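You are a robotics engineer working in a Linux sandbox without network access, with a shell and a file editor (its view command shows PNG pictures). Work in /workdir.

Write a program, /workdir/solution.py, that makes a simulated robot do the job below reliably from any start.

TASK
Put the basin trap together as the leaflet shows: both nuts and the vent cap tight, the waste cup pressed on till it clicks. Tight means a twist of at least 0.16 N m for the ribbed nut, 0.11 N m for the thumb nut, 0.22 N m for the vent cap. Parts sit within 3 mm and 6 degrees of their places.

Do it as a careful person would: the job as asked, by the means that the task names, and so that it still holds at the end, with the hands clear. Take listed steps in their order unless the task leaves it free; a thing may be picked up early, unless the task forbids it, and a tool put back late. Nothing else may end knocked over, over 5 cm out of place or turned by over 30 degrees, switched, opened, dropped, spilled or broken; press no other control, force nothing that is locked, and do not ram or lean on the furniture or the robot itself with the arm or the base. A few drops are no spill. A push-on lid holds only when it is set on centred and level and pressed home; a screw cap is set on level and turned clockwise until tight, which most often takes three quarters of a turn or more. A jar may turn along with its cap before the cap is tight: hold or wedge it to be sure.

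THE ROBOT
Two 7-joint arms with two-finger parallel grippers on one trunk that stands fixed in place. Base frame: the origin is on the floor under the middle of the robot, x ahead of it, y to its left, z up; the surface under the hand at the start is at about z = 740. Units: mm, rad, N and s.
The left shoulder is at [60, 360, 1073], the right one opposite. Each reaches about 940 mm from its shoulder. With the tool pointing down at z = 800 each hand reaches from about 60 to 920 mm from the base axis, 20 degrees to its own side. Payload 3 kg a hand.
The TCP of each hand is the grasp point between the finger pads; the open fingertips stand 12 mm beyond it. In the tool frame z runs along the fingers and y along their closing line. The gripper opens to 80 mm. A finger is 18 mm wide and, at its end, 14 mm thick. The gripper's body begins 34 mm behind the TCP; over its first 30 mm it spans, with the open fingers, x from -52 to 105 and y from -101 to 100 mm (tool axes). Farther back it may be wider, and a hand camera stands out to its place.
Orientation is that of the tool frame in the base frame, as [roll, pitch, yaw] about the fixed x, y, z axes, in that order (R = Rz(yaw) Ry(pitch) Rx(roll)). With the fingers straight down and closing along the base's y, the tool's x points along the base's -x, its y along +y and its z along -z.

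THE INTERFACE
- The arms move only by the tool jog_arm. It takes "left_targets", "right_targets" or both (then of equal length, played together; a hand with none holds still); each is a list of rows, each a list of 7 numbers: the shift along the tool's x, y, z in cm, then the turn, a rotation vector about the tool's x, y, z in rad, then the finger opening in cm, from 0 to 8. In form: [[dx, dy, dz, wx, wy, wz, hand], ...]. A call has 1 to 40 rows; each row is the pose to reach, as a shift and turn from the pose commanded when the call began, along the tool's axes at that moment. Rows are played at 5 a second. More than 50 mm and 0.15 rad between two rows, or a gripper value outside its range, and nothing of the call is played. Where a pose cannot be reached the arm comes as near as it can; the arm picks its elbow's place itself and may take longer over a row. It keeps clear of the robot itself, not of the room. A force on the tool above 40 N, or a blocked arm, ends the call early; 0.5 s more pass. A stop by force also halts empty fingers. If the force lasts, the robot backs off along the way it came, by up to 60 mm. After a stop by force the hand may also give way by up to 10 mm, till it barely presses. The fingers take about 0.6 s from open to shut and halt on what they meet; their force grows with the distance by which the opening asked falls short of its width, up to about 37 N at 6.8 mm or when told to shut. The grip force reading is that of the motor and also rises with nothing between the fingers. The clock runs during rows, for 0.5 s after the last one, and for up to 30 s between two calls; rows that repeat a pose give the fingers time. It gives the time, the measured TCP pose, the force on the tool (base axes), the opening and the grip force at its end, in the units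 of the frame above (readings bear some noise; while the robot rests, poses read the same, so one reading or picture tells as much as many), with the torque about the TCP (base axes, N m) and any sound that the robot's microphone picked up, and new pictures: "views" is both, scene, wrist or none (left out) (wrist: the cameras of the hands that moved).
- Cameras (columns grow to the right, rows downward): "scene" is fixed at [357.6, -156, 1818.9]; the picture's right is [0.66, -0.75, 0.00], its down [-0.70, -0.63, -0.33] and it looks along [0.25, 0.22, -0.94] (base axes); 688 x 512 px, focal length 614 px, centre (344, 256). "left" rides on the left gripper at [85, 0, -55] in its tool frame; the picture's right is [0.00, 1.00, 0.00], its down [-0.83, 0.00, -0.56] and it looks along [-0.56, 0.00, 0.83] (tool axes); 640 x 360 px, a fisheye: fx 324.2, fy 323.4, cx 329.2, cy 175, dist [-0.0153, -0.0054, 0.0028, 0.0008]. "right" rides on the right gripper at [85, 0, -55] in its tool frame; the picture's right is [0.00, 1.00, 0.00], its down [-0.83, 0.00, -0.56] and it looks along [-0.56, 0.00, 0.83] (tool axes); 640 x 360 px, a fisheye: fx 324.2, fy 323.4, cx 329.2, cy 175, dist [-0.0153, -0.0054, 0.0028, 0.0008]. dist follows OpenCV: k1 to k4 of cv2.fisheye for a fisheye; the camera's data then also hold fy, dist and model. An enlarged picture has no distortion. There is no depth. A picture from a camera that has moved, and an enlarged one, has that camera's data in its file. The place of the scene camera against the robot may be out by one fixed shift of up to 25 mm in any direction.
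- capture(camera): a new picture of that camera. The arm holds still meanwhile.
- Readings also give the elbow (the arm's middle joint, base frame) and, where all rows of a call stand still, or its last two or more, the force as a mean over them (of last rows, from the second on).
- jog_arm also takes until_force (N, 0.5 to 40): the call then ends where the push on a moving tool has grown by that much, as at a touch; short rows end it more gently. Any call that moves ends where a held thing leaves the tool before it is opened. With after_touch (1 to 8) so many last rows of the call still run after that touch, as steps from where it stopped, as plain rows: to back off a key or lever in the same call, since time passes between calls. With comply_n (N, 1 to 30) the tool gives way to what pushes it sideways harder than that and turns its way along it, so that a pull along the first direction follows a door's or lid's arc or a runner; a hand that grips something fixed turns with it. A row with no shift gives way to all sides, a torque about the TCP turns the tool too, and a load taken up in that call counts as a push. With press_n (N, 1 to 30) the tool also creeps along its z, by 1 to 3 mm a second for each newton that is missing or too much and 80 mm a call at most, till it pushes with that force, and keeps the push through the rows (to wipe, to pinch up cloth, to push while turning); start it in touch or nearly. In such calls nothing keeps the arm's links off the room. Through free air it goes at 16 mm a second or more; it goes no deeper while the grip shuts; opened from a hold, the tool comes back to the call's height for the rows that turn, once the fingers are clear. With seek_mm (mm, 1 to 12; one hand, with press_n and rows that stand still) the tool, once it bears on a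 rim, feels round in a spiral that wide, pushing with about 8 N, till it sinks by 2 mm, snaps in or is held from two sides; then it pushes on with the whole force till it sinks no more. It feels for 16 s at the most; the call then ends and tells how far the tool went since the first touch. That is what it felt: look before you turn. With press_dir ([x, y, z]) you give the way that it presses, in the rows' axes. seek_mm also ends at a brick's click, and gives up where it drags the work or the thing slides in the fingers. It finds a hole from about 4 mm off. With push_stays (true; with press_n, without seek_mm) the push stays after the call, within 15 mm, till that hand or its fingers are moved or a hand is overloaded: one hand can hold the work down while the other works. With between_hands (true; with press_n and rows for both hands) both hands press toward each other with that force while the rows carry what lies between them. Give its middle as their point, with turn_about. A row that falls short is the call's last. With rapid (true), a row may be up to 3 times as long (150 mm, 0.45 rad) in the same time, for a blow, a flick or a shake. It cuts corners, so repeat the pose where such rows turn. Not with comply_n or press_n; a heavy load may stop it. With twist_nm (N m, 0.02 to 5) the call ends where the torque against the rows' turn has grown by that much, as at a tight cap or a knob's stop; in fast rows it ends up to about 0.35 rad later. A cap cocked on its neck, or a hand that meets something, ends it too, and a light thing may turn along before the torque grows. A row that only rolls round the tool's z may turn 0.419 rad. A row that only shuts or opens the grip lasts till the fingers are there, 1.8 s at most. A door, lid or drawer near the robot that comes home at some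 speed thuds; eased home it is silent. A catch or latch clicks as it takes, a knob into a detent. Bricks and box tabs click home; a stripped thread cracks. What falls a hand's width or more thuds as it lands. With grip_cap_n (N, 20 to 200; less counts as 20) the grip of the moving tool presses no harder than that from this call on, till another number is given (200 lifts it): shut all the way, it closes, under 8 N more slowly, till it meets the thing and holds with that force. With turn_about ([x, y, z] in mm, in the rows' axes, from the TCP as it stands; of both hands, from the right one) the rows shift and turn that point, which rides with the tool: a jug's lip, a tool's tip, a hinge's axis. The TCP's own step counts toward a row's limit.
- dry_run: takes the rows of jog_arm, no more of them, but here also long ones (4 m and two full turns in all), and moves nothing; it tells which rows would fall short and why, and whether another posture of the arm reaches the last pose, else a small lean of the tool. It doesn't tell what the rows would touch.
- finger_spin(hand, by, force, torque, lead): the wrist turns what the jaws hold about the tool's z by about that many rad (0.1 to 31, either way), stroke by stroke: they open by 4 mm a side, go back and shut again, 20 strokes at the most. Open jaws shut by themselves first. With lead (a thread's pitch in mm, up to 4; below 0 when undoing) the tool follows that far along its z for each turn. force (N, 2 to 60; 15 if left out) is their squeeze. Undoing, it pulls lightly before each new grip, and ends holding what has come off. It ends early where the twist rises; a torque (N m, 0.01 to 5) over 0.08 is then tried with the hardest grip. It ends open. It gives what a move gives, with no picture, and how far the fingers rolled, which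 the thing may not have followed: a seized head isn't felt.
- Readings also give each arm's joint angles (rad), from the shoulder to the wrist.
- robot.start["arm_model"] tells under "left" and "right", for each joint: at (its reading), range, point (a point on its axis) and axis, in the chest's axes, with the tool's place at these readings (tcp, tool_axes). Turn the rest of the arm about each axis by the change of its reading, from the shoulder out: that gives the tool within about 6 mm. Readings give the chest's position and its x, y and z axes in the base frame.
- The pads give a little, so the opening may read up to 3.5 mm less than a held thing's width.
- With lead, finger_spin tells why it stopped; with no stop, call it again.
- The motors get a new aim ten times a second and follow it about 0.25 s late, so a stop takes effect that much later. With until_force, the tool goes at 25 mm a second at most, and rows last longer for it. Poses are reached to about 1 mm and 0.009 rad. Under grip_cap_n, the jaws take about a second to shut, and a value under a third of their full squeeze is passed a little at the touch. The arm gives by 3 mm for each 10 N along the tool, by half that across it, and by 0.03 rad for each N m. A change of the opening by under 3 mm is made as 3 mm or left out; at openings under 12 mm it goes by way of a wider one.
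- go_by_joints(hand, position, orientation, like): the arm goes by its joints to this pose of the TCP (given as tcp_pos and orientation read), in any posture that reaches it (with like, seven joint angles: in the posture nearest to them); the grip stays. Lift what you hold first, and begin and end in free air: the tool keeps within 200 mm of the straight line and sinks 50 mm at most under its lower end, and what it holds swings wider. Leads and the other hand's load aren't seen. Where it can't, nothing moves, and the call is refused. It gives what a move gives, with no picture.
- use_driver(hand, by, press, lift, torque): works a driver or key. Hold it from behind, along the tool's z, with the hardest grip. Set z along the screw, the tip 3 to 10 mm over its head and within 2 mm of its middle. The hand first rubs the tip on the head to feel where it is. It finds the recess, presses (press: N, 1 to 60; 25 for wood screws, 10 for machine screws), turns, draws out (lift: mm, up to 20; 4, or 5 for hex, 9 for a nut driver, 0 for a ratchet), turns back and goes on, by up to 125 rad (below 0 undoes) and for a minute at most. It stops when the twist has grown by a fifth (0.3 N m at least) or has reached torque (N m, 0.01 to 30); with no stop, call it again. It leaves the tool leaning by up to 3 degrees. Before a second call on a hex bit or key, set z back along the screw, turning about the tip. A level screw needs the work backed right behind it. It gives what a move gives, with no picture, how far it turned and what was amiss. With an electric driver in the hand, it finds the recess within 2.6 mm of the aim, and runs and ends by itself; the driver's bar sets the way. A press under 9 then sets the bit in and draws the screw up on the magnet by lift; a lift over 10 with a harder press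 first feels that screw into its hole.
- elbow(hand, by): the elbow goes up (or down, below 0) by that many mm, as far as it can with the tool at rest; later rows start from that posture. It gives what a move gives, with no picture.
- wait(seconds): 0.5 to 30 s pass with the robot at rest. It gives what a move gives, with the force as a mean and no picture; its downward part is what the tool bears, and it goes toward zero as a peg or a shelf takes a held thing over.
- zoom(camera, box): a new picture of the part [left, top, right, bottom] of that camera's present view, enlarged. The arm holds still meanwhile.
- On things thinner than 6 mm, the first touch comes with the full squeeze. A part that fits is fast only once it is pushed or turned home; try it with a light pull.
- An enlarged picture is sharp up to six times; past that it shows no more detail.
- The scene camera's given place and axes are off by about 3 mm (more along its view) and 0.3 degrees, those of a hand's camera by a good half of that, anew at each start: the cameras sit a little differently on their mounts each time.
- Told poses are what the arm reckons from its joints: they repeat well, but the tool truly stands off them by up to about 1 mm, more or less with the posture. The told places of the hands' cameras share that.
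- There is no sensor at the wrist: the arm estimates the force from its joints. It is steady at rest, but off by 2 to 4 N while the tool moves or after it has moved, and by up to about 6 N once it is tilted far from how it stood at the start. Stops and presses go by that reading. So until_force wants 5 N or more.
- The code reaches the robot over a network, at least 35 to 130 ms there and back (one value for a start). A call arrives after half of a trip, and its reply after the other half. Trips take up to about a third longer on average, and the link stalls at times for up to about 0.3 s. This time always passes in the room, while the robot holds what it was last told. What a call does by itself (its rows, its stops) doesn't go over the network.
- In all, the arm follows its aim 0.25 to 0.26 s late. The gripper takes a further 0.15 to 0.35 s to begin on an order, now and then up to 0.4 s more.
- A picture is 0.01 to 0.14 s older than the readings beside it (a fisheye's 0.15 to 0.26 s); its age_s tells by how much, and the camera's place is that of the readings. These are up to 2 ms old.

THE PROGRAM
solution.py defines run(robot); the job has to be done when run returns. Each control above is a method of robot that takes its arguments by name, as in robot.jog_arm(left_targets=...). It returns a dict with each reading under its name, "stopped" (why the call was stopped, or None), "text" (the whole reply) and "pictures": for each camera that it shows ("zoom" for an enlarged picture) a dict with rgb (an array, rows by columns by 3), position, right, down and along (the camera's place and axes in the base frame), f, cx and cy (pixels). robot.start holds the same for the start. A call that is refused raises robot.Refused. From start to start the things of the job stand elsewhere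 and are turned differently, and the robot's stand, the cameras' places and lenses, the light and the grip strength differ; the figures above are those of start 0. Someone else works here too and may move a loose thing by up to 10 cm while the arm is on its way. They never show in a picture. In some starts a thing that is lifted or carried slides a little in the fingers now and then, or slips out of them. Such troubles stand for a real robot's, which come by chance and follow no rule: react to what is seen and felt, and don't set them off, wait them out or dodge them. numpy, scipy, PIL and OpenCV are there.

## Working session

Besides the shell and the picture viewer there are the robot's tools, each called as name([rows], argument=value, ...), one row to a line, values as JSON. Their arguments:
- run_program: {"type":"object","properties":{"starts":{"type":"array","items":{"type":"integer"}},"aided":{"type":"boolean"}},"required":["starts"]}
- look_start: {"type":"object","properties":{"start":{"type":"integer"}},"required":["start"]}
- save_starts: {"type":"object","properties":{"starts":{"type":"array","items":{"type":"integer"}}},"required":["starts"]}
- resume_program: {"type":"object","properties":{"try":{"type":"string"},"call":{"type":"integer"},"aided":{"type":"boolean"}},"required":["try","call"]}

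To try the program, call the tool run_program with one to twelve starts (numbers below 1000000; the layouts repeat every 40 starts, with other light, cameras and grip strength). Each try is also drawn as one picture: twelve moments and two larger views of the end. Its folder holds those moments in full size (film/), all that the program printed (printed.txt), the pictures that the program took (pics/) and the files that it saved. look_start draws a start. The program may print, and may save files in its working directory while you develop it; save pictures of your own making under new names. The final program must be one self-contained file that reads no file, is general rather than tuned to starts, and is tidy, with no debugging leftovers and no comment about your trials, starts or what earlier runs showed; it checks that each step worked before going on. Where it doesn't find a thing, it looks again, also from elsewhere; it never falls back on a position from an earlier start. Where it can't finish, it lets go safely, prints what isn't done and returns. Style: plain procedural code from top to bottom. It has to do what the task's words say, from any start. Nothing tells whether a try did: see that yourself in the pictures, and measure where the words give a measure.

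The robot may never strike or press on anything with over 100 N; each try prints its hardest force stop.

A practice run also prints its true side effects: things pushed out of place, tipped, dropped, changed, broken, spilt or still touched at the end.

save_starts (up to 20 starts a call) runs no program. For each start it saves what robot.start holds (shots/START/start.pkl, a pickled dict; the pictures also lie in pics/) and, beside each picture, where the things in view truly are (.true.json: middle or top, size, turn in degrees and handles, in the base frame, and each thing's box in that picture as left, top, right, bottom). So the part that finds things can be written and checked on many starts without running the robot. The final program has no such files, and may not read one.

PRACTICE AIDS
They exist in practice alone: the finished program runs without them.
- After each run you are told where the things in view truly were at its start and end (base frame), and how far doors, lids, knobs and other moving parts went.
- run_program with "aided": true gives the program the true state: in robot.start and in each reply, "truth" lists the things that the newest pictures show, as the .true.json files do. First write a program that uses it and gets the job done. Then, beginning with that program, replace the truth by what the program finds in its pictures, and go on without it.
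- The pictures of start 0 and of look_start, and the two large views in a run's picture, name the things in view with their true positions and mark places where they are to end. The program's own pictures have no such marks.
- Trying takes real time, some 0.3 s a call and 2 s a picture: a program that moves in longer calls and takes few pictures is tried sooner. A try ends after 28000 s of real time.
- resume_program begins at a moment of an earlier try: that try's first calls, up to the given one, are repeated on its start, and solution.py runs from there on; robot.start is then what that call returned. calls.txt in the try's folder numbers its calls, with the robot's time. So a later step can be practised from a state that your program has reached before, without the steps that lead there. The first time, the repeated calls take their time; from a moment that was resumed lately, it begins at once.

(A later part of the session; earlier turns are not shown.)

```bash
cd /workdir; cat src/70_take.py
```

```text
# ---------------------------------------------------------------- taking and putting down

LEANS = np.linspace(-1.5, 0.8, 24)


def wall_span(name):
    """From where to where, as radii, a pair of flat pads holds a ring's wall."""
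    return np.sqrt(BORE[name] ** 2 - 64), RADIUS[name]


def grip_width(name, axis, closing):
    """How wide a part, or a ring's wall, is between pads that close along this line."""
    if name in RINGS or upright(name, axis):
        return GRIP[name][1]
    skew = abs(axis @ closing)
    square = np.sqrt(1.0001 - skew ** 2)
    return min(2 * RADIUS[name] * square + HEIGHT[name] * skew, (2 * RADIUS[name] + 24 * skew) / square)


def open_for(name, axis=UP, closing=None):
    """How far the jaws stand open to go round a part or a ring's wall."""
    if name in RINGS:
        return np.ptp(wall_span(name)) + (9 if upright(name, axis) else 14)
    return min(grip_width(name, axis, closing) + (15 if upright(name, axis) else 22), 80)


def on_neck(name, foot):
    rim = PARTS[STEPS[name].neck][0]
    return np.linalg.norm((foot - rim)[:2]) < 25 and foot[2] > rim[2] - 45


def neck_and_parts(name):
    """The neck of a part and all parts that go on it."""
    return [STEPS[name].neck] + [other for other in STEPS if STEPS[other].neck == STEPS[name].neck]


def grip_place(name, foot, axis, axes, aside=0.0, lift=0.0, high=True):
    """Where the tool holds a part when it has these axes.

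    A tilted ring is taken at its higher or its lower side, and deeper if it stands on its edge;
    where it has caught on a neck, the fingertips stay over that."""
    pointing, closing, stands, caught = axes[:, 2], axes[:, 1], upright(name, axis), on_neck(name, foot)
    up = axis if stands and name not in RINGS else UP
    lowest = FINGERTIP * -(pointing @ up) + 9 * np.linalg.norm(np.cross(pointing, up))
    if name in RINGS:
        side = closing if (stands or closing[:2] @ axis[:2] < 0) == high else -closing
        foot = foot + unit(side - axis * (side @ axis)) * np.mean(wall_span(name)) + 5 * side * (not (high or stands))
    if stands:
        shift = aside * axes[:, 0] - 4 * pointing
        return foot + axis * GRIP[name][0] + up * (lowest + lift - shift @ up) + shift
    if name in RINGS:
        at = foot - pointing * (GRIP[name][0] + FINGERTIP - 3 * on_edge(name, axis)) + aside * axes[:, 0]
        return at + UP * caught * max(PARTS[STEPS[name].neck][0][2] + STEPS[name].set_on + 2.5 + lowest - at[2], 0)
    at, z = foot + axis * WAIST[name] - 3 * pointing + aside * axes[:, 0], hull_points(name, foot, axis)[:, 2]
    return np.r_[at[:2], max(at[2], z.min() + 1.5 + lift + lowest, z.max() - 30)]


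def surroundings(name, foot, axis, parts):
    """The heights of what may be in the way of a grip on a part, and the level that it lies on.

    Low things that the part leans on are made a little smaller, since the fingers have to come close to them."""
    if on_neck(name, foot):
        field = heights(parts, neck_and_parts(name))
        return np.where(field < PARTS[STEPS[name].neck][0][2] + 1, np.float32(TABLE), field), TABLE
    field = heights(parts, [name])
    if name in RINGS or upright(name, axis):
        under_it = (np.linalg.norm(GRID - foot[:2], axis=-1) < RADIUS[name] + 3) & (field < TABLE + 18)
        field = np.where(under_it, np.maximum(-widened(-field, 12) - 4, TABLE), field)
    lowest = hull_points(name, foot, axis)[:, 2].min()
    return field, ground(foot) if lowest > ground(foot) - 3 else lowest


def grips(hand, name, foot, axis, parts, leans, shift=(0, 0), skew=0.0, high=True):
    """The choices of gripping a part that lies among these other parts: so many mm aside and higher than is best;
    from all round, or so far askew of the way in which the part is tilted."""
    yaws, stands = easy_yaw(hand, foot) + np.linspace(-2.5, 2.5, 51 if len(leans) == 1 else 31), upright(name, axis)
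    all_round = stands or not on_its_side(axis) or (name in RINGS and not (on_neck(name, foot) or skew))
    if not all_round:
        yaws = np.arctan2(axis[1], axis[0]) + np.array([0, np.pi]) + (skew or np.pi / 2 * (name in RINGS))
    frames = np.array([tool_axes(yaw, lean) for lean in leans for yaw in yaws])
    if grip_width(name, axis, frames[0][:, 1]) > 70:
        return []
    if name in RINGS and all_round and high and not stands:
        frames = np.vstack([swing(UP, unit(axis * share + UP * (1 - share))) @ frames for share in np.linspace(0, 1, 5)])
    elif name not in RINGS and stands:
        frames = swing(UP, axis) @ frames
    ats = np.array([grip_place(name, foot, axis, axes, *shift, high) for axes in frames])
    field, floor = surroundings(name, foot, axis, parts)
    merits = ease(hand, ats, frames, tool_points(open_for(name, axis, frames[0][:, 1]) + 4), field, floor)
    merits -= 6 * (1 - share_in_view(hand, ats + UP * 30, frames, hull_points(name, foot, axis)[::7], field))
    merits -= abs(shift[0]) / 2 + min(shift[1] / 2, 3)
    merits -= 15 * (1 + frames[..., 2] @ axis) if name in RINGS else 4 * np.abs(frames[:, 2, 0])
    for at, closing in MISSED:
        merits -= 5 * (np.linalg.norm(ats - at, axis=1) < 15) * (np.abs(frames[..., 1] @ closing) > 0.8)
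    fits = ((hull_points(name, foot, axis) - ats[:, None]) @ frames)[..., 2].min(1) > 2.5 - PALM
    if on_edge(name, axis):
        fits &= np.abs(frames[..., 1] @ axis) < 0.8
    return [Pose(hand, *choice) for choice in zip(ats[fits], frames[fits], merits[fits])]


def any_grips(name, parts):
    """All grips that the hands can get on a part when the parts lie as given; the easiest come last."""
    (foot, axis), few = parts[name], (-0.6, -0.4, -0.2, 0, 0.2, 0.4)
    if on_neck(name, foot):
        ways = [([0], (0, 0))]
    elif name in RINGS:
        ways = [(few + (-0.8, 0.6, 0.8), (0, 0), 0, high) for high in (True, False)]
        ways += [(LEANS, (aside, 0), skew) for aside in (-6, 0, 6) for skew in (-0.02, 0.02) if tilt_of(axis) > 0.5]
    elif upright(name, axis):
        ways = [(LEANS, (0, 0)), *[(few + (-0.1, 0.1), (aside, 4)) for aside in (-6, -3, 0, 3, 6)]]
    else:
        tall = np.ptp(hull_points(name, foot, axis)[:, 2]) > 30
        ways = [(LEANS, (0, 0)), ([0], (-6, 0)), ([0], (6, 0))] + [([0], (0, 12))] * int(tall)
        ways += [(few, (0, 0), skew) for skew in np.radians(range(-75, 91, 15)) if skew and on_its_side(axis)]
    choices = [grip for hand in ARMS for way in ways for grip in grips(hand, name, foot, axis, parts, *way)]
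    return sorted((grip for grip in choices if grip.ease >= 0), key=lambda grip: grip.ease)


def over_neck(hand, name, parts, side=1):
    """The choices of holding a part where it is set on. A ring is held at this side of it, tipped at first and then level.

    An arm is stretched to its last few millimetres only where the other one would be, too."""
    rim, field = PARTS[STEPS[name].neck][0], heights(parts, neck_and_parts(name))
    at = rim + UP * (STEPS[name].set_on + GRIP[name][0] + FINGERTIP + 8 * (name in RINGS))
    spare = min(max(within_reach(each, at, tool_axes(0))[1] for each in ARMS) - 6, 7)
    if name not in RINGS:
        return poses_over(hand, at, tool_points(open_for(name)), field, rim[2], spare)
    aside = side * np.mean(wall_span(name))
    poses = poses_over(hand, at, tool_points(40), field, rim[2], spare, aside)
    frames = np.array([pose.axes for pose in poses]) @ turn([-side * HOOK[name], 0, 0])
    tipped = ease(hand, at + aside * frames[..., 1], frames, tool_points(40), field, rim[2], spare)
    return [pose._replace(ease=min(pose.ease, other)) for pose, other in zip(poses, tipped)]


def straight_grip(name, foot, axis, parts):
    """The easiest grip from straight above by a hand that also gets to the part's neck, if the part can be set on so."""
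    options = []
    for hand in ARMS:
        there = easiest(over_neck(hand, name, parts))
        if there and (upright(name, axis) or name in RINGS):
            options += [grip._replace(ease=min(grip.ease, there.ease) + 0.3 * max(grip.ease, there.ease))
                        for grip in grips(hand, name, foot, axis, parts, [0])
                        if grip.ease >= 0 and grip.axes[:, 2] @ axis < -0.92]
    return easiest(options)


def hold_of(name, foot, axis, at, axes):
    """How a part would sit in the tool, and its rims as they lie when it is taken. The pads mostly turn a ring square."""
    holds = {'name': name, 'foot': (foot - at) @ axes, 'axis': axis @ axes, 'width': grip_width(name, axis, axes[:, 1]),
             'as taken': (hull_points(name, foot, axis) - at) @ axes}
    if name in RINGS and not upright(name, axis):
        holds['foot'] = np.array([0, np.copysign(np.mean(wall_span(name)), holds['foot'][1]), FINGERTIP + GRIP[name][0]])
        holds['axis'] = unit(holds['axis'] * [1, 0, 1] - 0.05 * UP)
    return holds


def aim_at(robot, name, grip):
    """Looks at a part from over a grip, and gives the grip as it suits the part's true place."""
    foot, axis = PARTS[name]
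    fit = measure(robot, grip.hand, name, foot, axis, sideways=9, depth=4.5, tilt=0 if level(axis) else 0.2, above=-99)
    if fit.share < 0.62:
        raise forget(name)
    yaw = turn(UP * (np.arctan2(*fit.axis[1::-1]) - np.arctan2(*axis[1::-1])) * on_its_side(axis))
    middle, eye = middle_of(name, foot, axis), hand_camera(grip.hand)['position']
    sight = middle_of(name, fit.foot, fit.axis) - eye
    seen = eye + sight * (middle[2] - eye[2]) / sight[2]
    PARTS[name] = seen + yaw @ (foot - middle), yaw @ axis
    return grip._replace(at=seen + yaw @ (grip.at - middle), axes=yaw @ grip.axes)


def take(robot, name, grip):
    """Grips a part and lifts it. The hand comes from above, but along its fingers into a ring that stands on its edge."""
    hand, arm, axis = grip.hand, ARMS[grip.hand], PARTS[name][1]
    over = max(hull_points(name, *PARTS[name])[:, 2].max() + FINGERTIP + 18 - grip.at[2], 25)
    opening, back = open_for(name, axis, grip.axes[:, 1]), -grip.axes[:, 2] if on_edge(name, axis) else UP
    aside = 15 * back * [1, 1, 0]
    travel(robot, hand, grip.at + aside + UP * over, grip.axes, opening)
    _, at, axes, _ = aim_at(robot, name, grip)
    move(robot, hand, at + aside + UP * (over - 12), axes, rest=1)
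    if on_edge(name, axis):
        move(robot, hand, at + 15 * back, axes, step=5, until_force=6)
    if name in RINGS:
        stopped = move(robot, hand, at - 5 * back, axes, step=4, until_force=5)
        touched = (arm['at'] - at) @ back + GRIP[name][0] if stopped else 0
        at = at + back * touched
        clear = touched < 3.5 and not move(robot, hand, at, axes, rest=2)
    else:
        move(robot, hand, at, axes, step=5, rest=2, until_force=8)
        clear = arm['at'][2] < at[2] + 2.5
    if clear:
        move(robot, hand, at, axes, 0, rest=4, grip_cap_n=20 if name in RINGS else 200)
    gripped = abs(arm['width'] - GRIP[name][1]) < 2.6 if name in RINGS or upright(name, axis) else arm['width'] > 4
    if not (clear and gripped):
        move(robot, hand, opening=opening, rest=3)
        move(robot, hand, at + UP * over, axes, step=8)
        MISSED.append((at, axes[:, 1]))
        raise forget(name)
    arm['holds'] = dict(hold_of(name, *PARTS.pop(name), arm['at'], arm['axes']), width=arm['width'])
    if move(robot, hand, at + UP * 25, axes, step=8, until_force=15 if on_neck(name, at) else None):
        LAST_SEEN[name] = at
        let_go(robot, hand, over)
        raise Trouble(f'the {TITLE[name]} is stuck')


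def check_load(robot, hand):
    """Measures how a part sits in the fingers."""
    arm, holds = ARMS[hand], ARMS[hand]['holds']
    for reach, tilt in ((3, 0.12), (10, 0.5)):
        fit = measure(robot, hand, holds['name'], *load_pose(hand), sideways=reach, depth=reach, tilt=tilt)
        if fit.share > 0.65:
            holds.update(foot=(fit.foot - arm['at']) @ arm['axes'], axis=fit.axis @ arm['axes'])
            return
    raise Trouble(f"the {TITLE[holds['name']]} is not to be made out in the fingers")


def loosen(robot, hand):
    """Opens the jaws by only as much as frees a thin ring, and rubs it off the inner finger, where it may cling.

    On a neck the hand goes from side to side for that, on the table down."""
    arm = ARMS[hand]
    at, axes, foot = arm['aim'], arm['axes'], load_pose(hand)[0]
    name, arm['holds'] = arm['holds']['name'], None
    move(robot, hand, at, axes, GRIP[name][1] + 3.6, rest=6)
    if on_neck(name, foot):
        follow(robot, hand, [(at + axes[:, 0] * 1.3 * side, axes) for side in (1, 1, -1, -1, 1, 1, -1, -1, 0)])
    else:
        move(robot, hand, at - UP * 6, axes, step=2, until_force=6)


def let_go(robot, hand, rise):
    """Opens the jaws a little and draws the hand up by so many mm. A finger inside the gasket keeps off the cup's stud."""
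    arm, holds = ARMS[hand], ARMS[hand]['holds']
    at, axes, name = arm['at'], arm['axes'], holds and holds['name']
    if HOOK.get(name):
        loosen(robot, hand)
    arm['holds'] = None
    move(robot, hand, at, axes, RELEASE.get(name, arm['width'] + 13), rest=6)
    if name == 'gasket':
        at = at - axes[:, 1] * np.sign(holds['foot'][1])
        move(robot, hand, at, axes)
    move(robot, hand, at + UP * rise, axes, step=8)


def room_on_table(field):
    """For each cell, how far it is to the table's edge or to anything that stands on it."""
    table = cv2.morphologyEx(BARE.astype(np.uint8), cv2.MORPH_CLOSE, np.ones((25, 25), np.uint8)) > 0
    free = table & (field <= TABLE)
    return cv2.distanceTransform(np.pad(free, 1).astype(np.uint8), cv2.DIST_L2, 3)[1:-1, 1:-1] * CELL


def free_spots(name, near):
    """Places on the bare table with room for a part and the fingers round it; the nearest and handiest come first."""
    room_round = room_on_table(heights(PARTS, [name]))[::10, ::10]
    wide = room_round > RADIUS[name] + 40
    spots, rim = GRID[::10, ::10][wide], PARTS[STEPS[name].neck][0]
    cost = (np.linalg.norm(spots - near[:2], axis=1) + 2 * np.linalg.norm(spots - rim[:2] + [150, 0], axis=1)
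            - 3 * np.minimum(room_round[wide], 110))
    return [np.r_[spot, TABLE] for spot in spots[np.argsort(cost)]]


def landing(holds, lean):
    """For a held part that is put down at this lean: the height of the tool over the table, and how badly it turns out."""
    name, axes = holds['name'], tool_axes(0, lean)
    part = (hull_points(name, holds['foot'], holds['axis']) @ axes[2]).min()
    height = max(-part, FINGERTIP * np.cos(lean) + 9 * abs(np.sin(lean)) + 1, 6 - (HAND @ axes[2]).min())
    tilt = round(np.degrees(tilt_of(axes @ holds['axis'])))
    rests = RESTS[name][np.clip([tilt, tilt - 8, tilt + 8], 0, 180)]
    return height, 30 * rests.max() + 12 * abs(np.radians(tilt) - rests[0]) + 1.5 * (height + part) + abs(lean)


def stand(hand, holds, spot, lean):
    """The best pose at this lean in which a hand puts a part on a spot.

    A part that stays on its side is laid with its top toward the robot, where the hand can lean furthest over it."""
    frames = np.array([tool_axes(easy_yaw(hand, spot) + yaw, lean) for yaw in np.linspace(-2.4, 2.4, 17)])
    ats = spot + UP * landing(holds, lean)[0] - frames @ middle_of(holds['name'], holds['foot'], holds['axis']) * [1, 1, 0]
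    merits = ease(hand, ats + UP, frames, tool_points(holds['width'] + 15, holds), heights(PARTS, [holds['name']]), TABLE)
    merits += (merits >= 0) * 8 * (1 - (frames @ holds['axis'])[:, 0])
    return easiest(Pose(hand, *choice) for choice in zip(ats, frames, merits))


def put_down(robot, down):
    """Puts the part that a hand holds on the table."""
    arm, name = ARMS[down.hand], ARMS[down.hand]['holds']['name']
    travel(robot, down.hand, down.at + UP * 20, down.axes)
    move(robot, down.hand, down.at - UP * 5, down.axes, step=4, until_force=6)
    foot, axis = load_pose(down.hand)
    let_go(robot, down.hand, max(hull_points(name, foot, axis)[:, 2].max() + 30 - arm['at'][2], 25))
    PARTS[name] = np.r_[foot[:2], TABLE], UP
    if tilt_of(axis) > 0.3:
        LAST_SEEN[name] = middle_of(name, foot, axis)


def way_to_shove(name, parts):
    """A pose behind a fallen part's end, and the stroke from there that slides it to where it can be gripped; or None."""
    (foot, axis), field = parts[name], heights(parts, [name])
    middle, yaw, half = middle_of(name, foot, axis), np.arctan2(axis[1], axis[0]), HEIGHT[name] / 2
    frames = np.array([tool_axes(yaw + side * np.pi / 2, lean) for side in (-1, 1) for lean in np.arange(-3, 4) / 5] * 3)
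    under = np.r_[middle[:2], TABLE + 3] + UP * (FINGERTIP * -frames[:, 2, 2:] + 9 * np.abs(frames[:, 2, :1]))
    under += np.repeat([0, -0.7, 0.7], 14)[:, None] * RADIUS[name] * leaning(np.pi / 2, yaw + np.pi / 2)
    for length in range(40, 281, 40) if on_its_side(axis) and name not in RINGS else ():
        for way in (leaning(np.pi / 2, yaw), -leaning(np.pi / 2, yaw)):
            ats, steps = under - way * (half + 32), np.arange(0, length + 1, 20)[:, None] * way
            there = (grip for hand in ARMS for grip in grips(hand, name, foot + way * (length - 25), axis, parts, LEANS))
            if room_on_table(field)[cells_of(middle + half * way + steps)].min() > 5 and easiest(there):
                merits = {hand: np.min([ease(hand, ats + step, frames, tool_points(0), field, TABLE) for step in steps], 0)
                          for hand in ARMS}
                pose = easiest(Pose(hand, *choice) for hand in ARMS for choice in zip(ats, frames, merits[hand]))
                if pose:
                    return pose, steps[-1]


def shove(robot, name):
    """Slides a fallen part lengthwise with the back of a finger. Tells whether a way to do so was found."""
    way = way_to_shove(name, PARTS)
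    if way:
        (hand, at, axes, _), stroke = way
        travel(robot, hand, at + UP * 20, axes, 0)
        if not move(robot, hand, at, axes, step=5, until_force=8):
            move(robot, hand, at + stroke, axes, step=4, until_force=10)
        PARTS[name] = PARTS[name][0] + (ARMS[hand]['at'] - at) * [1, 1, 0], PARTS[name][1]
        LAST_SEEN[name] = middle_of(name, *PARTS[name])
        move(robot, hand, ARMS[hand]['at'] + 10 * (UP - unit(stroke)), axes, step=5)
    return bool(way)


def push_leaflet(robot, place):
    """Makes room at a place just before the leaflet: slides the nearer end of it back a little, but only once."""
    middle, yaw = FIXTURES['leaflet']
    x, y, _ = (place - middle) @ turn(UP * yaw)
    if 'leaflet' in PUSHED or x < -230 or abs(y) > 280:
        return False
    ways = [(placed('leaflet', [-118, np.copysign(end, y), 40]), tool_axes(yaw + skew, lean))
            for end in (190, 170) for skew in (-0.5, 0, 0.5) for lean in (0.2, 0.35, 0.5)]
    (ats, frames), push, poses = (np.array(column) for column in zip(*ways)), turn(UP * yaw) @ [78, 0, 0], []
    for hand in ARMS:
        before = ease(hand, ats, frames, tool_points(0), heights(PARTS), TABLE)
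        after = ease(hand, ats + push, frames, tool_points(0), heights(PARTS, ['leaflet']), TABLE)
        poses += [Pose(hand, *choice) for choice in zip(ats, frames, np.minimum(before, after))]
    pose = easiest(poses)
    if not pose:
        return False
    travel(robot, pose.hand, pose.at, pose.axes, 0)
    PUSHED.append('leaflet')
    move(robot, pose.hand, pose.at + push, pose.axes, step=4, until_force=12)
    move(robot, pose.hand, pose.at, pose.axes, step=10)
    views = look_at(robot, placed('leaflet', [(-96, -170, 0), (-96, 170, 0)])[:, :2].tolist())
    FIXTURES['leaflet'] = find_fixture(views, 'leaflet', np.linalg.norm(GRID - middle[:2], axis=-1) < 60)[:2]
    return True


def ways_to_bring(name):
    """Grips on a part, each with a lean at which to put it down, and what that costs; the cheapest come first."""
    best = {(grip.hand, *np.round(PARTS[name][1] @ grip.axes, 2)): grip for grip in any_grips(name, PARTS)}
    ways = []
    for grip in best.values():
        holds = hold_of(name, *PARTS[name], grip.at, grip.axes)
        askew = abs(holds['axis'][1])
        leans = LEANS if askew < 0.1 else [-np.arcsin(grip.axes[2, 0])]
        for cost, lean in sorted((landing(holds, lean)[1], lean) for lean in leans)[:2]:
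            ways.append((cost + 8 * askew - grip.ease / 2, grip, holds, lean))
    return sorted(ways, key=lambda way: way[0])


def cost_of_next_round(name, spot, axis):
    """How badly the next round turns out at best, for a part that is let go on this spot with this axis."""
    axis = leaning(RESTS[name][round(np.degrees(tilt_of(axis)))], np.arctan2(axis[1], axis[0]))
    if name in RINGS or not on_its_side(axis):
        return 0
    foot = laid(name, spot, axis)
    choices = [grip for hand in ARMS for grip in grips(hand, name, foot, axis, PARTS, LEANS[::2]) if grip.ease >= 0]
    holds = [hold_of(name, foot, axis, grip.at, grip.axes) for grip in choices]
    return min((landing(hold, lean)[1] for hold in holds for lean in LEANS[::3]), default=80)


def bring(robot, name, later):
    """Puts a part more upright if it has fallen, and on a spot where it can be taken from straight above,
    also once the parts stand as in later. Tells whether a way to do so was found."""
    ways, plans = ways_to_bring(name), []
    handy = (spot for spot in free_spots(name, PARTS[name][0])[:60] if straight_grip(name, spot, UP, later))
    spots = [spot for _, spot in zip(range(8), handy)] if ways else []
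    for cost, grip, holds, lean in ways[:60]:
        for k, spot in enumerate(spots):
            down = stand(grip.hand, holds, spot, lean)
            if down:
                more = cost_of_next_round(name, spot, down.axes @ holds['axis'])
                plans.append((cost + k - down.ease / 2 + more / 2, grip, spot, lean, down))
        if len(plans) > (0 if upright(name, PARTS[name][1]) else 60):
            break
    if plans:
        cost, grip, spot, lean, down = min(plans, key=lambda plan: plan[0])
        take(robot, name, grip)
        put_down(robot, stand(grip.hand, ARMS[grip.hand]['holds'], spot, lean) or down)
    return bool(plans)


def make_room(robot, name):
    """Moves a part that no hand can grip, or else a neighbour that is in the way, or the leaflet. Tells whether it did."""
    middle, rest = middle_of(name, *PARTS[name]), dict(PARTS)
    if shove(robot, name):
        return True
    gaps = {other: np.linalg.norm(PARTS[other][0] - middle) for other in STEPS
            if other in PARTS and other not in (name, *MOUNTED)}
    for other in sorted((other for other in gaps if gaps[other] < 140 + HEIGHT[name]), key=gaps.get):
        del rest[other]
        if (any_grips(name, rest) or way_to_shove(name, rest)) and bring(robot, other, PARTS):
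            return True
    return push_leaflet(robot, middle)


def get_at(robot, name, later):
    """The grip on a part from straight above that is open once the parts stand as in later.

    A part that has fallen or stands badly is first put right."""
    for _ in range(7):
        if name in LAST_SEEN:
            search(robot, name)
        grip = straight_grip(name, *PARTS[name], {**PARTS, **later})
        if grip:
            return grip
        if not (bring(robot, name, {**PARTS, **later}) or make_room(robot, name)):
            LAST_SEEN[name] = middle_of(name, *PARTS[name])
            break
    raise Trouble(f'no hand gets at the {TITLE[name]}')


def clear_away(robot):
    """Puts whatever a hand still holds on the table."""
    for hand, arm in ARMS.items():
        if arm['holds']:
            lean = min(LEANS, key=lambda lean: landing(arm['holds'], lean)[1])
            downs = (stand(hand, arm['holds'], spot, lean) for spot in free_spots(arm['holds']['name'], arm['at'])[:60])
            down = next(filter(None, downs), None)
            if not down:
                raise Trouble(f"there is no room to put the {TITLE[arm['holds']['name']]} down")
            put_down(robot, down)
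```

```bash
cd /workdir; cat src/20_fit.py src/40_survey.py
```

```text
# ---------------------------------------------------------------- measuring a part by its edges

# A measured pose, the share of the part's outline that lies on edges of the picture, and how much more of all its
# edges is borne out than not.
Fit = namedtuple('Fit', 'foot axis share support')


def in_sight(points, eye, stack):
    """Which points are seen from eye past a stack of parts, each given by its name and the height of its foot."""
    section = np.zeros((3200, 320), np.uint8)
    for name, height in stack:
        cv2.fillPoly(section, [np.round((np.array(PROFILE[name]) + [0, height + 160]) * 10).astype(np.int32)], 1)
    section = cv2.erode(section, np.ones((3, 3), np.uint8))
    rays = points[:, None] + unit(eye - points)[:, None] * np.geomspace(0.3, 90, 160)[:, None]
    rows = np.clip((rays[..., 2] + 160.05) * 10, 0, 3199).astype(int)
    columns = np.clip((np.hypot(rays[..., 0], rays[..., 1]) + 0.05) * 10, 0, 319).astype(int)
    return ~section[rows, columns].any(1)


def visible_edges(name, eye, above, stack):
    """Points, tangents and weights of the edges seen from eye, in the part's frame. Outlines weigh 1, creases less."""
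    section = np.array(PROFILE[name], float)
    points, tangents, weights = [], [], []
    for i, (r, z) in enumerate(section):
        r_next, z_next = section[(i + 1) % len(section)]
        sides = unit(np.array([section[i] - section[i - 1], [r_next - r, z_next - z]]))
        if r > 1 and sides[0] @ sides[1] < 0.95:
            radial = circle(1, 0, int(24 + 2.5 * r))
            rim = radial * r + UP * z
            facing = [((radial * dz - UP * dr) * (eye - rim)).sum(1) > 0 for dr, dz in sides]
            convex = sides[0, 0] * sides[1, 1] > sides[0, 1] * sides[1, 0]
            keep = facing[0] | facing[1] if convex else facing[0] & facing[1]
            points.append(rim[keep])
            tangents.append(np.cross(UP, radial)[keep])
            weights.append(np.where(facing[0] ^ facing[1], 1.0, 0.4 if convex else 0.15)[keep])
        if r > 1 and r_next == r and z_next - z > 4 and np.hypot(*eye[:2]) > r + 1:
            heights = np.arange(z + 1, z_next - 0.5, 1.5)
            for sign in (-1, 1):
                a = np.arctan2(eye[1], eye[0]) + sign * np.arccos(r / np.hypot(*eye[:2]))
                points.append([r * np.cos(a), r * np.sin(a), 0] + np.outer(heights, UP))
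                tangents.append(np.tile(UP, (len(heights), 1)))
                weights.append(np.full(len(heights), 0.15 if name in ('nut', 'cap', 'thumb', 'inlet', 'vent') else 1.0))
    points, tangents, weights = np.vstack(points), np.vstack(tangents), np.concatenate(weights)
    keep = in_sight(points, eye, [(name, 0), *stack]) & (points[:, 2] >= above)
    return points[keep], tangents[keep], weights[keep]


def edge_maps(rgb):
    """The smoothed picture; for twelve directions, how clearly each pixel lies on an edge across it (0 to 1); the grain."""
    smooth = cv2.GaussianBlur(np.sqrt(rgb.astype(np.float32)) * 16, (0, 0), 1.1)
    gx, gy = cv2.Sobel(smooth, -1, 1, 0) / 8, cv2.Sobel(smooth, -1, 0, 1) / 8
    xx, xy, yy = (cv2.GaussianBlur(m.sum(2), (0, 0), 0.8) for m in (gx * gx, gx * gy, gy * gy))
    grain = float(np.median(np.sqrt(xx + yy)))
    across = [np.sqrt(np.abs(xx * c * c + 2 * xy * c * s + yy * s * s))
              for c, s in ((float(np.cos(a)), float(np.sin(a))) for a in np.arange(12) * np.pi / 12)]
    clear = [np.maximum(across[k] - across[(k + 6) % 12] - 0.6 * grain, 0) for k in range(12)]
    return smooth, [m / (m + 1.0 + grain) for m in clear], grain


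def spread_maps(maps, width):
    """The edge maps with their edges widened by so many pixels, and how many times smaller they are made."""
    shrink = max(1, int(width / 1.5))
    size = 2 * int(width * 0.6) + 1
    wide = [cv2.dilate(m, np.ones((size, size), np.uint8))[::shrink, ::shrink] for m in maps]
    return np.array([np.pad(cv2.GaussianBlur(m, (0, 0), 0.6 * width / shrink), 1) for m in wide]), shrink


def fit_part(picture, name, foot, axis=UP, sideways=6.0, depth=4.0, tilt=0.0, above=-12, stack=()):
    """Lays a part's edges over those of an enlarged picture, searching so far round the given pose."""
    if 'edges' not in picture:
        picture['edges'] = edge_maps(picture['rgb'])
    smooth, maps, grain = picture['edges']
    hidden = np.pad(picture['hidden'][3:-3, 3:-3], 3, constant_values=1)
    limit = np.array(hidden.shape[::-1]) - 1
    frame = swing(UP, axis)
    top = foot + axis * HEIGHT[name]
    sight = swing(UP, unit(top - picture['position']))
    px_per_mm = picture['f'] / ((top - picture['position']) @ picture['along'])
    span = np.array([sideways, sideways, depth, tilt, tilt])
    lever = max(RADIUS[name], 0.5 * (HEIGHT[name] - max(above, 0)))
    per_mm = np.array([1, 1, np.linalg.norm(top - picture['position']) / lever, 1.5 / lever, 1.5 / lever])

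    def poses(x):
        return top + x[:, :3] @ sight.T, frame @ turn(np.c_[x[:, 3:], np.zeros(len(x))])

    def pixels(x, points):
        tops, frames = poses(x)
        return project(picture, tops[:, None] + (points - UP * HEIGHT[name]) @ frames.transpose(0, 2, 1))

    def edges(x):
        tops, frames = poses(x[None])
        eye = (picture['position'] - tops[0]) @ frames[0] + UP * HEIGHT[name]
        points, tangents, weights = visible_edges(name, eye, above, stack)
        at = pixels(x[None], points)[0]
        normals = unit(pixels(x[None], points + 0.1 * tangents)[0] - at)[:, ::-1] * [1, -1]
        u, v = np.clip(at.round(), 0, limit).astype(int).T
        keep = hidden[v, u] == 0
        return points[keep], normals[keep], weights[keep]

    def scores(x, seen, spread):
        (points, normals, weights), (wide, shrink) = seen, spread
        bins = np.round(np.arctan2(normals[:, 1], normals[:, 0]) * 12 / np.pi).astype(int) % 12
        at = np.clip(pixels(x, points) / shrink + 1.5, 0, np.array(wide.shape[:0:-1]) - 1).astype(int)
        return wide[bins, at[..., 1], at[..., 0]] @ weights / max(weights.sum(), 1)

    def snap(x, seen, reach):
        points, normals, weights = seen
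        at = pixels(x[None], points)[0]
        steps = np.arange(-reach - 1.5, reach + 1.6, 0.5)
        line = (at[:, None] + normals[:, None] * steps[:, None]).astype(np.float32)
        along = normals[:, None, ::-1].astype(np.float32) * np.float32([1, -1])
        colours = sum(cv2.remap(smooth, line + k * along, None, cv2.INTER_LINEAR) for k in (-4, -2, 0, 2, 4)) / 5
        slope = np.linalg.norm(colours[:, 4:] - colours[:, :-4], axis=2) / 2
        before, here, after = slope[:, :-2], slope[:, 1:-1], slope[:, 2:]
        peaks = np.where((here >= before) & (here > after), here, 0)
        pick = np.arange(len(at)), (peaks * np.exp(-(steps[3:-3] / reach) ** 2)).argmax(1)
        shift = steps[3:-3][pick[1]] + 0.25 * (after - before)[pick] / np.maximum((2 * here - before - after)[pick], 1e-6)
        clear = np.clip(peaks[pick] / (0.5 + grain) - 0.7, 0, 1)
        return at + normals * np.where(clear > 0, shift, 0)[:, None], clear

    random = np.random.default_rng(0)
    cloud = random.uniform(-1, 1, (2500, 5)) * span * random.choice([0.3, 1, 1], (2500, 5))
    best = np.zeros(5)
    for blur in (1.6, 0.8, 0.4, 0.2, 0.1):
        if blur > 0.4 and (span / per_mm).max() < 3 * blur:
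            continue
        spread = spread_maps(maps, max(blur * px_per_mm, 1.0))
        for _ in range(3):
            seen = edges(best)
            if len(seen[0]) < 15:
                return Fit(foot, axis, 0.0, -99.0)
            leaders = cloud[np.argsort(-scores(cloud, seen, spread))[:30]]
            best = leaders[0]
            noise = random.normal(0, 1, (600, 5)) * np.minimum(blur * per_mm, span / 2)
            noise *= random.choice([0.3, 0.7, 1.5], (600, 1))
            cloud = np.clip(np.vstack([leaders, np.tile(leaders, (20, 1)) + noise]), -1.2 * span, 1.2 * span)
    seen = points, normals, weights = edges(best)
    if len(points) < 15:
        return Fit(foot, axis, 0.0, -99.0)
    for reach in (2.5, 2.0, 1.5):
        found, clear = snap(best, seen, reach)

        def misses(y):
            return np.r_[((pixels((y * span)[None], points)[0] - found) * normals).sum(1) * np.sqrt(weights) * clear, y]

        best = least_squares(misses, best / np.maximum(span, 1e-9), loss='soft_l1', f_scale=0.5).x * span
    tops, frames = poses(best[None])
    axis, clear = frames[0][:, 2], snap(best, seen, 2.0)[1]
    return Fit(tops[0] - axis * HEIGHT[name], axis, np.average(clear, weights=weights ** 3), weights @ (clear - 0.6))


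# ---------------------------------------------------------------- finding things in wide pictures

# log(green / red), log(green / blue) and log(green), each less that of the table top: middles, then spreads.
COLOURS = {
    'table': ((0, 0, -0.1), (0.09, 0.08, 0.45)),
    'white': ((-0.25, -0.18, 0.3), (0.06, 0.07, 0.45)),
    'dark': ((-0.31, -0.08, -1.15), (0.11, 0.14, 0.42)),
    'wood': ((-0.47, 0.19, 0), (0.1, 0.13, 0.45)),
    'blue': ((-0.1, -0.58, -0.35), (0.16, 0.17, 0.4)),
    'red': ((-1.05, 0.08, -0.5), (0.22, 0.16, 0.4)),
    'green': ((0.3, 0.42, 0.0), (0.16, 0.15, 0.45)),
    'yellow': ((-0.43, 1.15, 0.1), (0.17, 0.36, 0.5)),
}
LOOKS = {'pipe': ('white', 'dark', 'blue'), 'washer': ('blue',), 'nut': ('white', 'dark'), 'ring': ('red',),
         'seat': ('green',), 'float': ('yellow',), 'cap': ('white', 'dark'), 'cup': ('white', 'dark', 'yellow'),
         'gasket': ('dark',), 'strainer': ('white', 'dark'), 'thumb': ('yellow',), 'cover': ('white', 'dark')}

# The things that stay on the table are told by patches seen from above: colour, height, x and y ranges, weight.
# Their x points away from the robot and their y to its left.
PATCHES = {
    'trap': [('wood', 12, (-50, 50), (-110, 110), 2), ('wood', 12, (-62, 62), (-122, 122), -1),
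             ('white', 100, (-18, 18), (-125, 62), 2), ('white', 100, (-30, 30), (-137, 74), -1)],
    'board': [('wood', 11, (-30, 30), (-145, 145), 2), ('wood', 11, (-40, 40), (-155, 155), -1),
              ('table', 11, (-30, 30), (-145, 145), -2), ('table', 11, (-40, 40), (-155, 155), 1)],
    'leaflet': [('table', 0, (-116, -96), (-210, 210), 1), ('table', 0, (-96, -76), (-210, 210), -1),
                ('white', 0, (-96, -76), (-210, 210), 0.5),
                ('table', 40, (-86, -46), (-230, 230), 1), ('table', 40, (-86, -46), (-210, 210), -1.5)],
}
# Their solid blocks, and the blocks round the trap's two necks: x, y and z ranges.
BLOCKS = {
    'trap': [((-50, 50), (-110, 110), (0, 12)), ((-33, 33), (-51, 51), (0, 59)), ((-22, 22), (-132, -45), (76, 128))],
    'board': [((-30, 30), (-145, 145), (0, 8)), ((-8, 8), (-145, 145), (0, 17))],
    'leaflet': [((-96 + 0.5 * z, 97), (-210, 210), (z, z + 5)) for z in range(0, 265, 5)],
}
NECK_BLOCKS = [((-20, 20), (25, 66), (0, 122)), ((-20, 20), (-66, -25), (0, 145))]
CELL = 3.0
GRID = np.stack(np.meshgrid(np.arange(240, 1200, CELL), np.arange(-760, 860, CELL), indexing='ij'), -1)
BARE = np.zeros(GRID.shape[:2], bool)  # where the table top has been seen


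def placed(name, points):
    """Points of a fixture's own frame in the base frame."""
    middle, yaw = FIXTURES[name]
    return middle + np.asarray(points, float) @ turn(UP * yaw).T


def ground(point):
    """The height of what a part would lie on at this place: the trap's stand, the board's rib or the table."""
    for name, top in (('trap', 12), ('board', 17)):
        middle, yaw = FIXTURES[name]
        x, y, z = BLOCKS[name][0]
        if (np.abs((point - middle) @ turn(UP * yaw))[:2] < [x[1], y[1]]).all():
            return TABLE + top
    return TABLE


def laid(name, place, axis):
    """The foot of a part with this axis that lies on the ground with its middle over a place."""
    foot = place - axis * HEIGHT[name] / 2
    return foot + UP * (ground(place) - hull_points(name, foot, axis)[:, 2].min())


def tint_of(rgb):
    light = np.log(cv2.GaussianBlur(rgb.astype(np.float32), (0, 0), 0.6) + 10)
    return np.dstack([light[..., 1] - light[..., 0], light[..., 1] - light[..., 2], light[..., 1]])


def table_tint(rgb):
    """The tint that the table top has in a wide picture: whatever the camera's cast, it is the greenest large thing."""
    tint = tint_of(rgb)
    green = tint[..., 0] + tint[..., 1]
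    return np.median(tint[green > np.percentile(green, 90) - 0.2], 0)


def colour_maps(rgb, table):
    """For each colour, how likely each pixel is to be of it."""
    tint = tint_of(rgb) - table
    near = {colour: (1 + (((tint - np.float32(middle)) / np.float32(spread)) ** 2).sum(2) / 6) ** -5
            for colour, (middle, spread) in COLOURS.items()}
    total = sum(near.values()) + 1e-5
    return {colour: m / total for colour, m in near.items()}


def colour_share(picture, table, name, fit):
    """How much of what a close picture should show of a part has the part's colour."""
    frame = swing(UP, fit.axis)
    points = SKIN[name].reshape(-1, 3)[::3]
    points = points[in_sight(points, (picture['position'] - fit.foot) @ frame, [(name, 0), *stack_under(name, fit.foot)])]
    small = cv2.resize(picture['rgb'], None, fx=0.25, fy=0.25, interpolation=cv2.INTER_AREA)
    colours = colour_maps(small, table)
    u, v = np.clip(project(picture, fit.foot + points @ frame.T) / 4, 0, np.array(small.shape[1::-1]) - 1).astype(int).T
    shown = picture['hidden'][4 * v, 4 * u] == 0
    return sum(colours[colour][v, u] for colour in LOOKS[name]) @ shown / (shown.sum() + 1)


def as_view(picture, hand_at, hand_axes, width):
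    """A hand's wide picture with its colour maps; what the hand itself covers is marked as hidden."""
    view = dict(picture, colours=colour_maps(picture['rgb'], table_tint(picture['rgb'])))
    view['hidden'] = cv2.dilate(finger_mask(view, hand_at, hand_axes, width), np.ones((9, 9), np.uint8))
    view['hidden'][-36:] = 1
    view['hidden'][:, :16] = 1
    view['hidden'][:, -16:] = 1
    return view


def from_above(views, colours, z):
    """How much of these colours the views show, on the whole, at each cell of the level z."""
    points = np.dstack([GRID, np.full(GRID.shape[:2], z)])
    total, count = 0, 0.05
    for view in views:
        levels = view.setdefault('levels', {})
        if z not in levels:
            pixels = project(view, points).astype(np.float32)
            steep = unit(view['position'] - points)[..., 2].astype(np.float32)
            levels[z] = pixels, steep ** 4 * cv2.remap(1 - view['hidden'], pixels, None, cv2.INTER_NEAREST)
        pixels, weight = levels[z]
        total = total + weight * cv2.remap(sum(view['colours'][c] for c in colours), pixels, None, cv2.INTER_LINEAR)
        count = count + weight
    return total / count


def find_fixture(views, name, allowed):
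    """The foot's middle, the yaw and the fit (0 to 1) of the place among the allowed cells that suits a fixture best."""
    patches = PATCHES[name]
    maps = {(colour, z): from_above(views, [colour], TABLE + z) for colour, z, *_ in patches}
    reach = np.arange(-84, 85) * CELL
    x, y = np.meshgrid(reach, reach, indexing='ij')
    best = -1, None, None
    for yaw in np.radians(np.arange(-40, 41, 2)):
        u, v = x * np.cos(yaw) + y * np.sin(yaw), y * np.cos(yaw) - x * np.sin(yaw)
        kernels = {key: np.zeros(x.shape, np.float32) for key in maps}
        for colour, z, (u0, u1), (v0, v1), weight in patches:
            inside = np.minimum(np.minimum(u - u0, u1 - u), np.minimum(v - v0, v1 - v))
            kernels[colour, z] += weight * np.clip(inside / CELL + 0.5, 0, 1)
        score = sum(cv2.filter2D(maps[key], -1, kernels[key], borderType=cv2.BORDER_CONSTANT) for key in maps)
        score = np.where(allowed, score / sum(np.maximum(k, 0).sum() for k in kernels.values()), -1)
        if score.max() > best[0]:
            best = float(score.max()), np.r_[GRID.reshape(-1, 2)[score.argmax()], TABLE], yaw
    return best[1], best[2], best[0]


def hide_fixtures(view, above=0.0):
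    """Marks as hidden what the trap's body, the parts on it and the leaflet cover in a view, from this height upward."""
    for name in MOUNTED:
        paint_hull(view['hidden'], view, hull_points(name, *PARTS[name]))
    for name, blocks in (('trap', BLOCKS['trap'][1:] + NECK_BLOCKS), ('leaflet', BLOCKS['leaflet'])):
        for x, y, (low, high) in blocks:
            cuts = np.linspace(*y, 7)
            for piece in zip(cuts, cuts[1:]) if high > above else ():
                paint_hull(view['hidden'], view, placed(name, box_corners(x, piece, (max(low, above), high))))
    view['levels'] = {}


def outline_fit(views, name, foot, axis):
    """Shifts a part over the table to where its outline best bounds its colour in all views. Gives the foot and the fit."""
    rings = foot + SKIN[name] @ swing(UP, axis).T
    middle = middle_of(name, foot, axis)
    shifts = np.array([(x, y, 0) for x in range(-14, 15) for y in range(-14, 15)], float)
    total, count = np.zeros(len(shifts)), 0.15
    for view in views:
        pixels = project(view, rings)
        low, high = pixels.min((0, 1)).astype(int) - 4, pixels.max((0, 1)).astype(int) + 6
        if (low < -20).any() or (high > [660, 380]).any():
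            continue
        shape = np.zeros((high - low)[::-1], np.uint8)
        cv2.polylines(shape, np.round((pixels - low) * 16).astype(np.int32), True, 1, shift=4)
        shape = cv2.morphologyEx(shape, cv2.MORPH_CLOSE, np.ones((2, 2), np.uint8), anchor=(0, 0))
        inner = (shape - 0.2 * cv2.erode(shape, np.ones((7, 7), np.uint8))).astype(np.float32)
        outer = (cv2.dilate(shape, np.ones((7, 7), np.uint8)) - shape).astype(np.float32)
        size, centre = tuple(int(n) for n in high - low + 60), tuple(float(c) for c in (low + high - 1) / 2)
        seen = cv2.getRectSubPix(1 - view['hidden'].astype(np.float32), size, centre)
        seen[:max(0, 30 - low[1])] = 0
        colour = seen * cv2.getRectSubPix(sum(view['colours'][c] for c in LOOKS[name]), size, centre)
        sums = [cv2.matchTemplate(m, band / band.sum(), cv2.TM_CCORR) for band in (inner, outer) for m in (colour, seen)]
        u, v = np.clip(project(view, middle + shifts) - project(view, middle) + 30.5, 0, 60).astype(int).T
        inside, inside_seen, outside, outside_seen = (s[v, u] for s in sums)
        weight = (inside_seen * outside_seen) * unit(view['position'] - middle)[2] ** 2
        total += weight * (inside / (inside_seen + 0.01) - outside / (outside_seen + 0.01))
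        count = count + weight
    best = np.argmax(total / count)
    return foot + shifts[best], float((total / count)[best])


def likely_places(views, name):
    """Places on the table where a spot of the part's colour and size stands out."""
    r = np.hypot(*np.mgrid[-16:17, -16:17]) * CELL
    spot = (r <= RADIUS[name]) & (r >= (BORE[name] if name in RINGS else 0))
    halo = (r <= RADIUS[name] + 15) & ~spot
    spots = cv2.filter2D(from_above(views, LOOKS[name], TABLE + 18), -1, spot / spot.sum() - halo / halo.sum())
    on_table = cv2.GaussianBlur(from_above(views, ('table', 'wood'), TABLE), (0, 0), 35 / CELL) > 0.25
    peaks = np.flatnonzero((spots == cv2.dilate(spots, np.ones((11, 11), np.uint8))) & (spots > 0.08) & on_table)
    places = [GRID.reshape(-1, 2)[k] for k in peaks[np.argsort(-spots.ravel()[peaks])][:14]]
    return [np.r_[place, ground(np.r_[place, 0])] for place in places]


def find_parts(views, names):
    """Shares the spots in the views out among these parts. Gives foot, axis and fit of each part that gets one."""
    places, found = [], {}
    for row, name in enumerate(names):
        for place in likely_places(views, name):
            foot, fit = outline_fit(views, name, place, UP)
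            column = next((k for k, other in enumerate(places) if np.linalg.norm((other - foot)[:2]) < 19), len(places))
            if name in PARTS and fit > 0.3 and np.linalg.norm(PARTS[name][0] - foot) < 12:
                fit += 0.15
            if fit > 0.3 and fit > found.get((row, column), (0, 0, 0))[2]:
                found[row, column] = foot, UP, fit
                places += [foot] * (column == len(places))
    fits = np.zeros((len(names), len(places)))
    for key, (foot, axis, fit) in found.items():
        fits[key] = fit
    chosen = {names[key[0]]: found[key] for key in zip(*linear_sum_assignment(-fits ** 2)) if key in found}
    return {name: (foot, axis, fit) for name, (foot, axis, fit) in chosen.items()
            if all(np.linalg.norm(foot - other) > 19 or fit >= other_fit for other, _, other_fit in chosen.values())}


def likely_poses(views, name):
    """For each spot of the views that may be this part, standing or fallen, its poses there; the likeliest come first.

    Only a ring can share its spot with another part."""
    axes = [leaning(tilt, towards) for tilt in ((0, 0.5, 1, 1.35) if name in RINGS else set(RESTS[name]))
            for towards in (np.radians(np.arange(0, 360, 30)) if np.sin(tilt) > 0.1 else [0])]
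    others = [middle_of(other, *PARTS[other]) for other in STEPS if other in PARTS and other not in LAST_SEEN]
    spots = []
    for place in likely_places(views, name):
        if name in RINGS or all(np.linalg.norm((place - other)[:2]) > 19 for other in others):
            poses = []
            for axis in axes:
                foot, fit = outline_fit(views, name, laid(name, place, axis), axis)
                foot, fit = outline_fit(views, name, foot, axis) if fit > 0.2 else (foot, fit)
                shared = any(np.linalg.norm((middle_of(name, foot, axis) - other)[:2]) < 19 for other in others)
                poses.append((foot, axis, fit - shared * (0.1 if name in RINGS else 1)))
            spots.append(sorted(poses, key=lambda pose: -pose[2]))
    return sorted((poses for poses in spots if poses[0][2] > 0.25), key=lambda poses: -poses[0][2])
```

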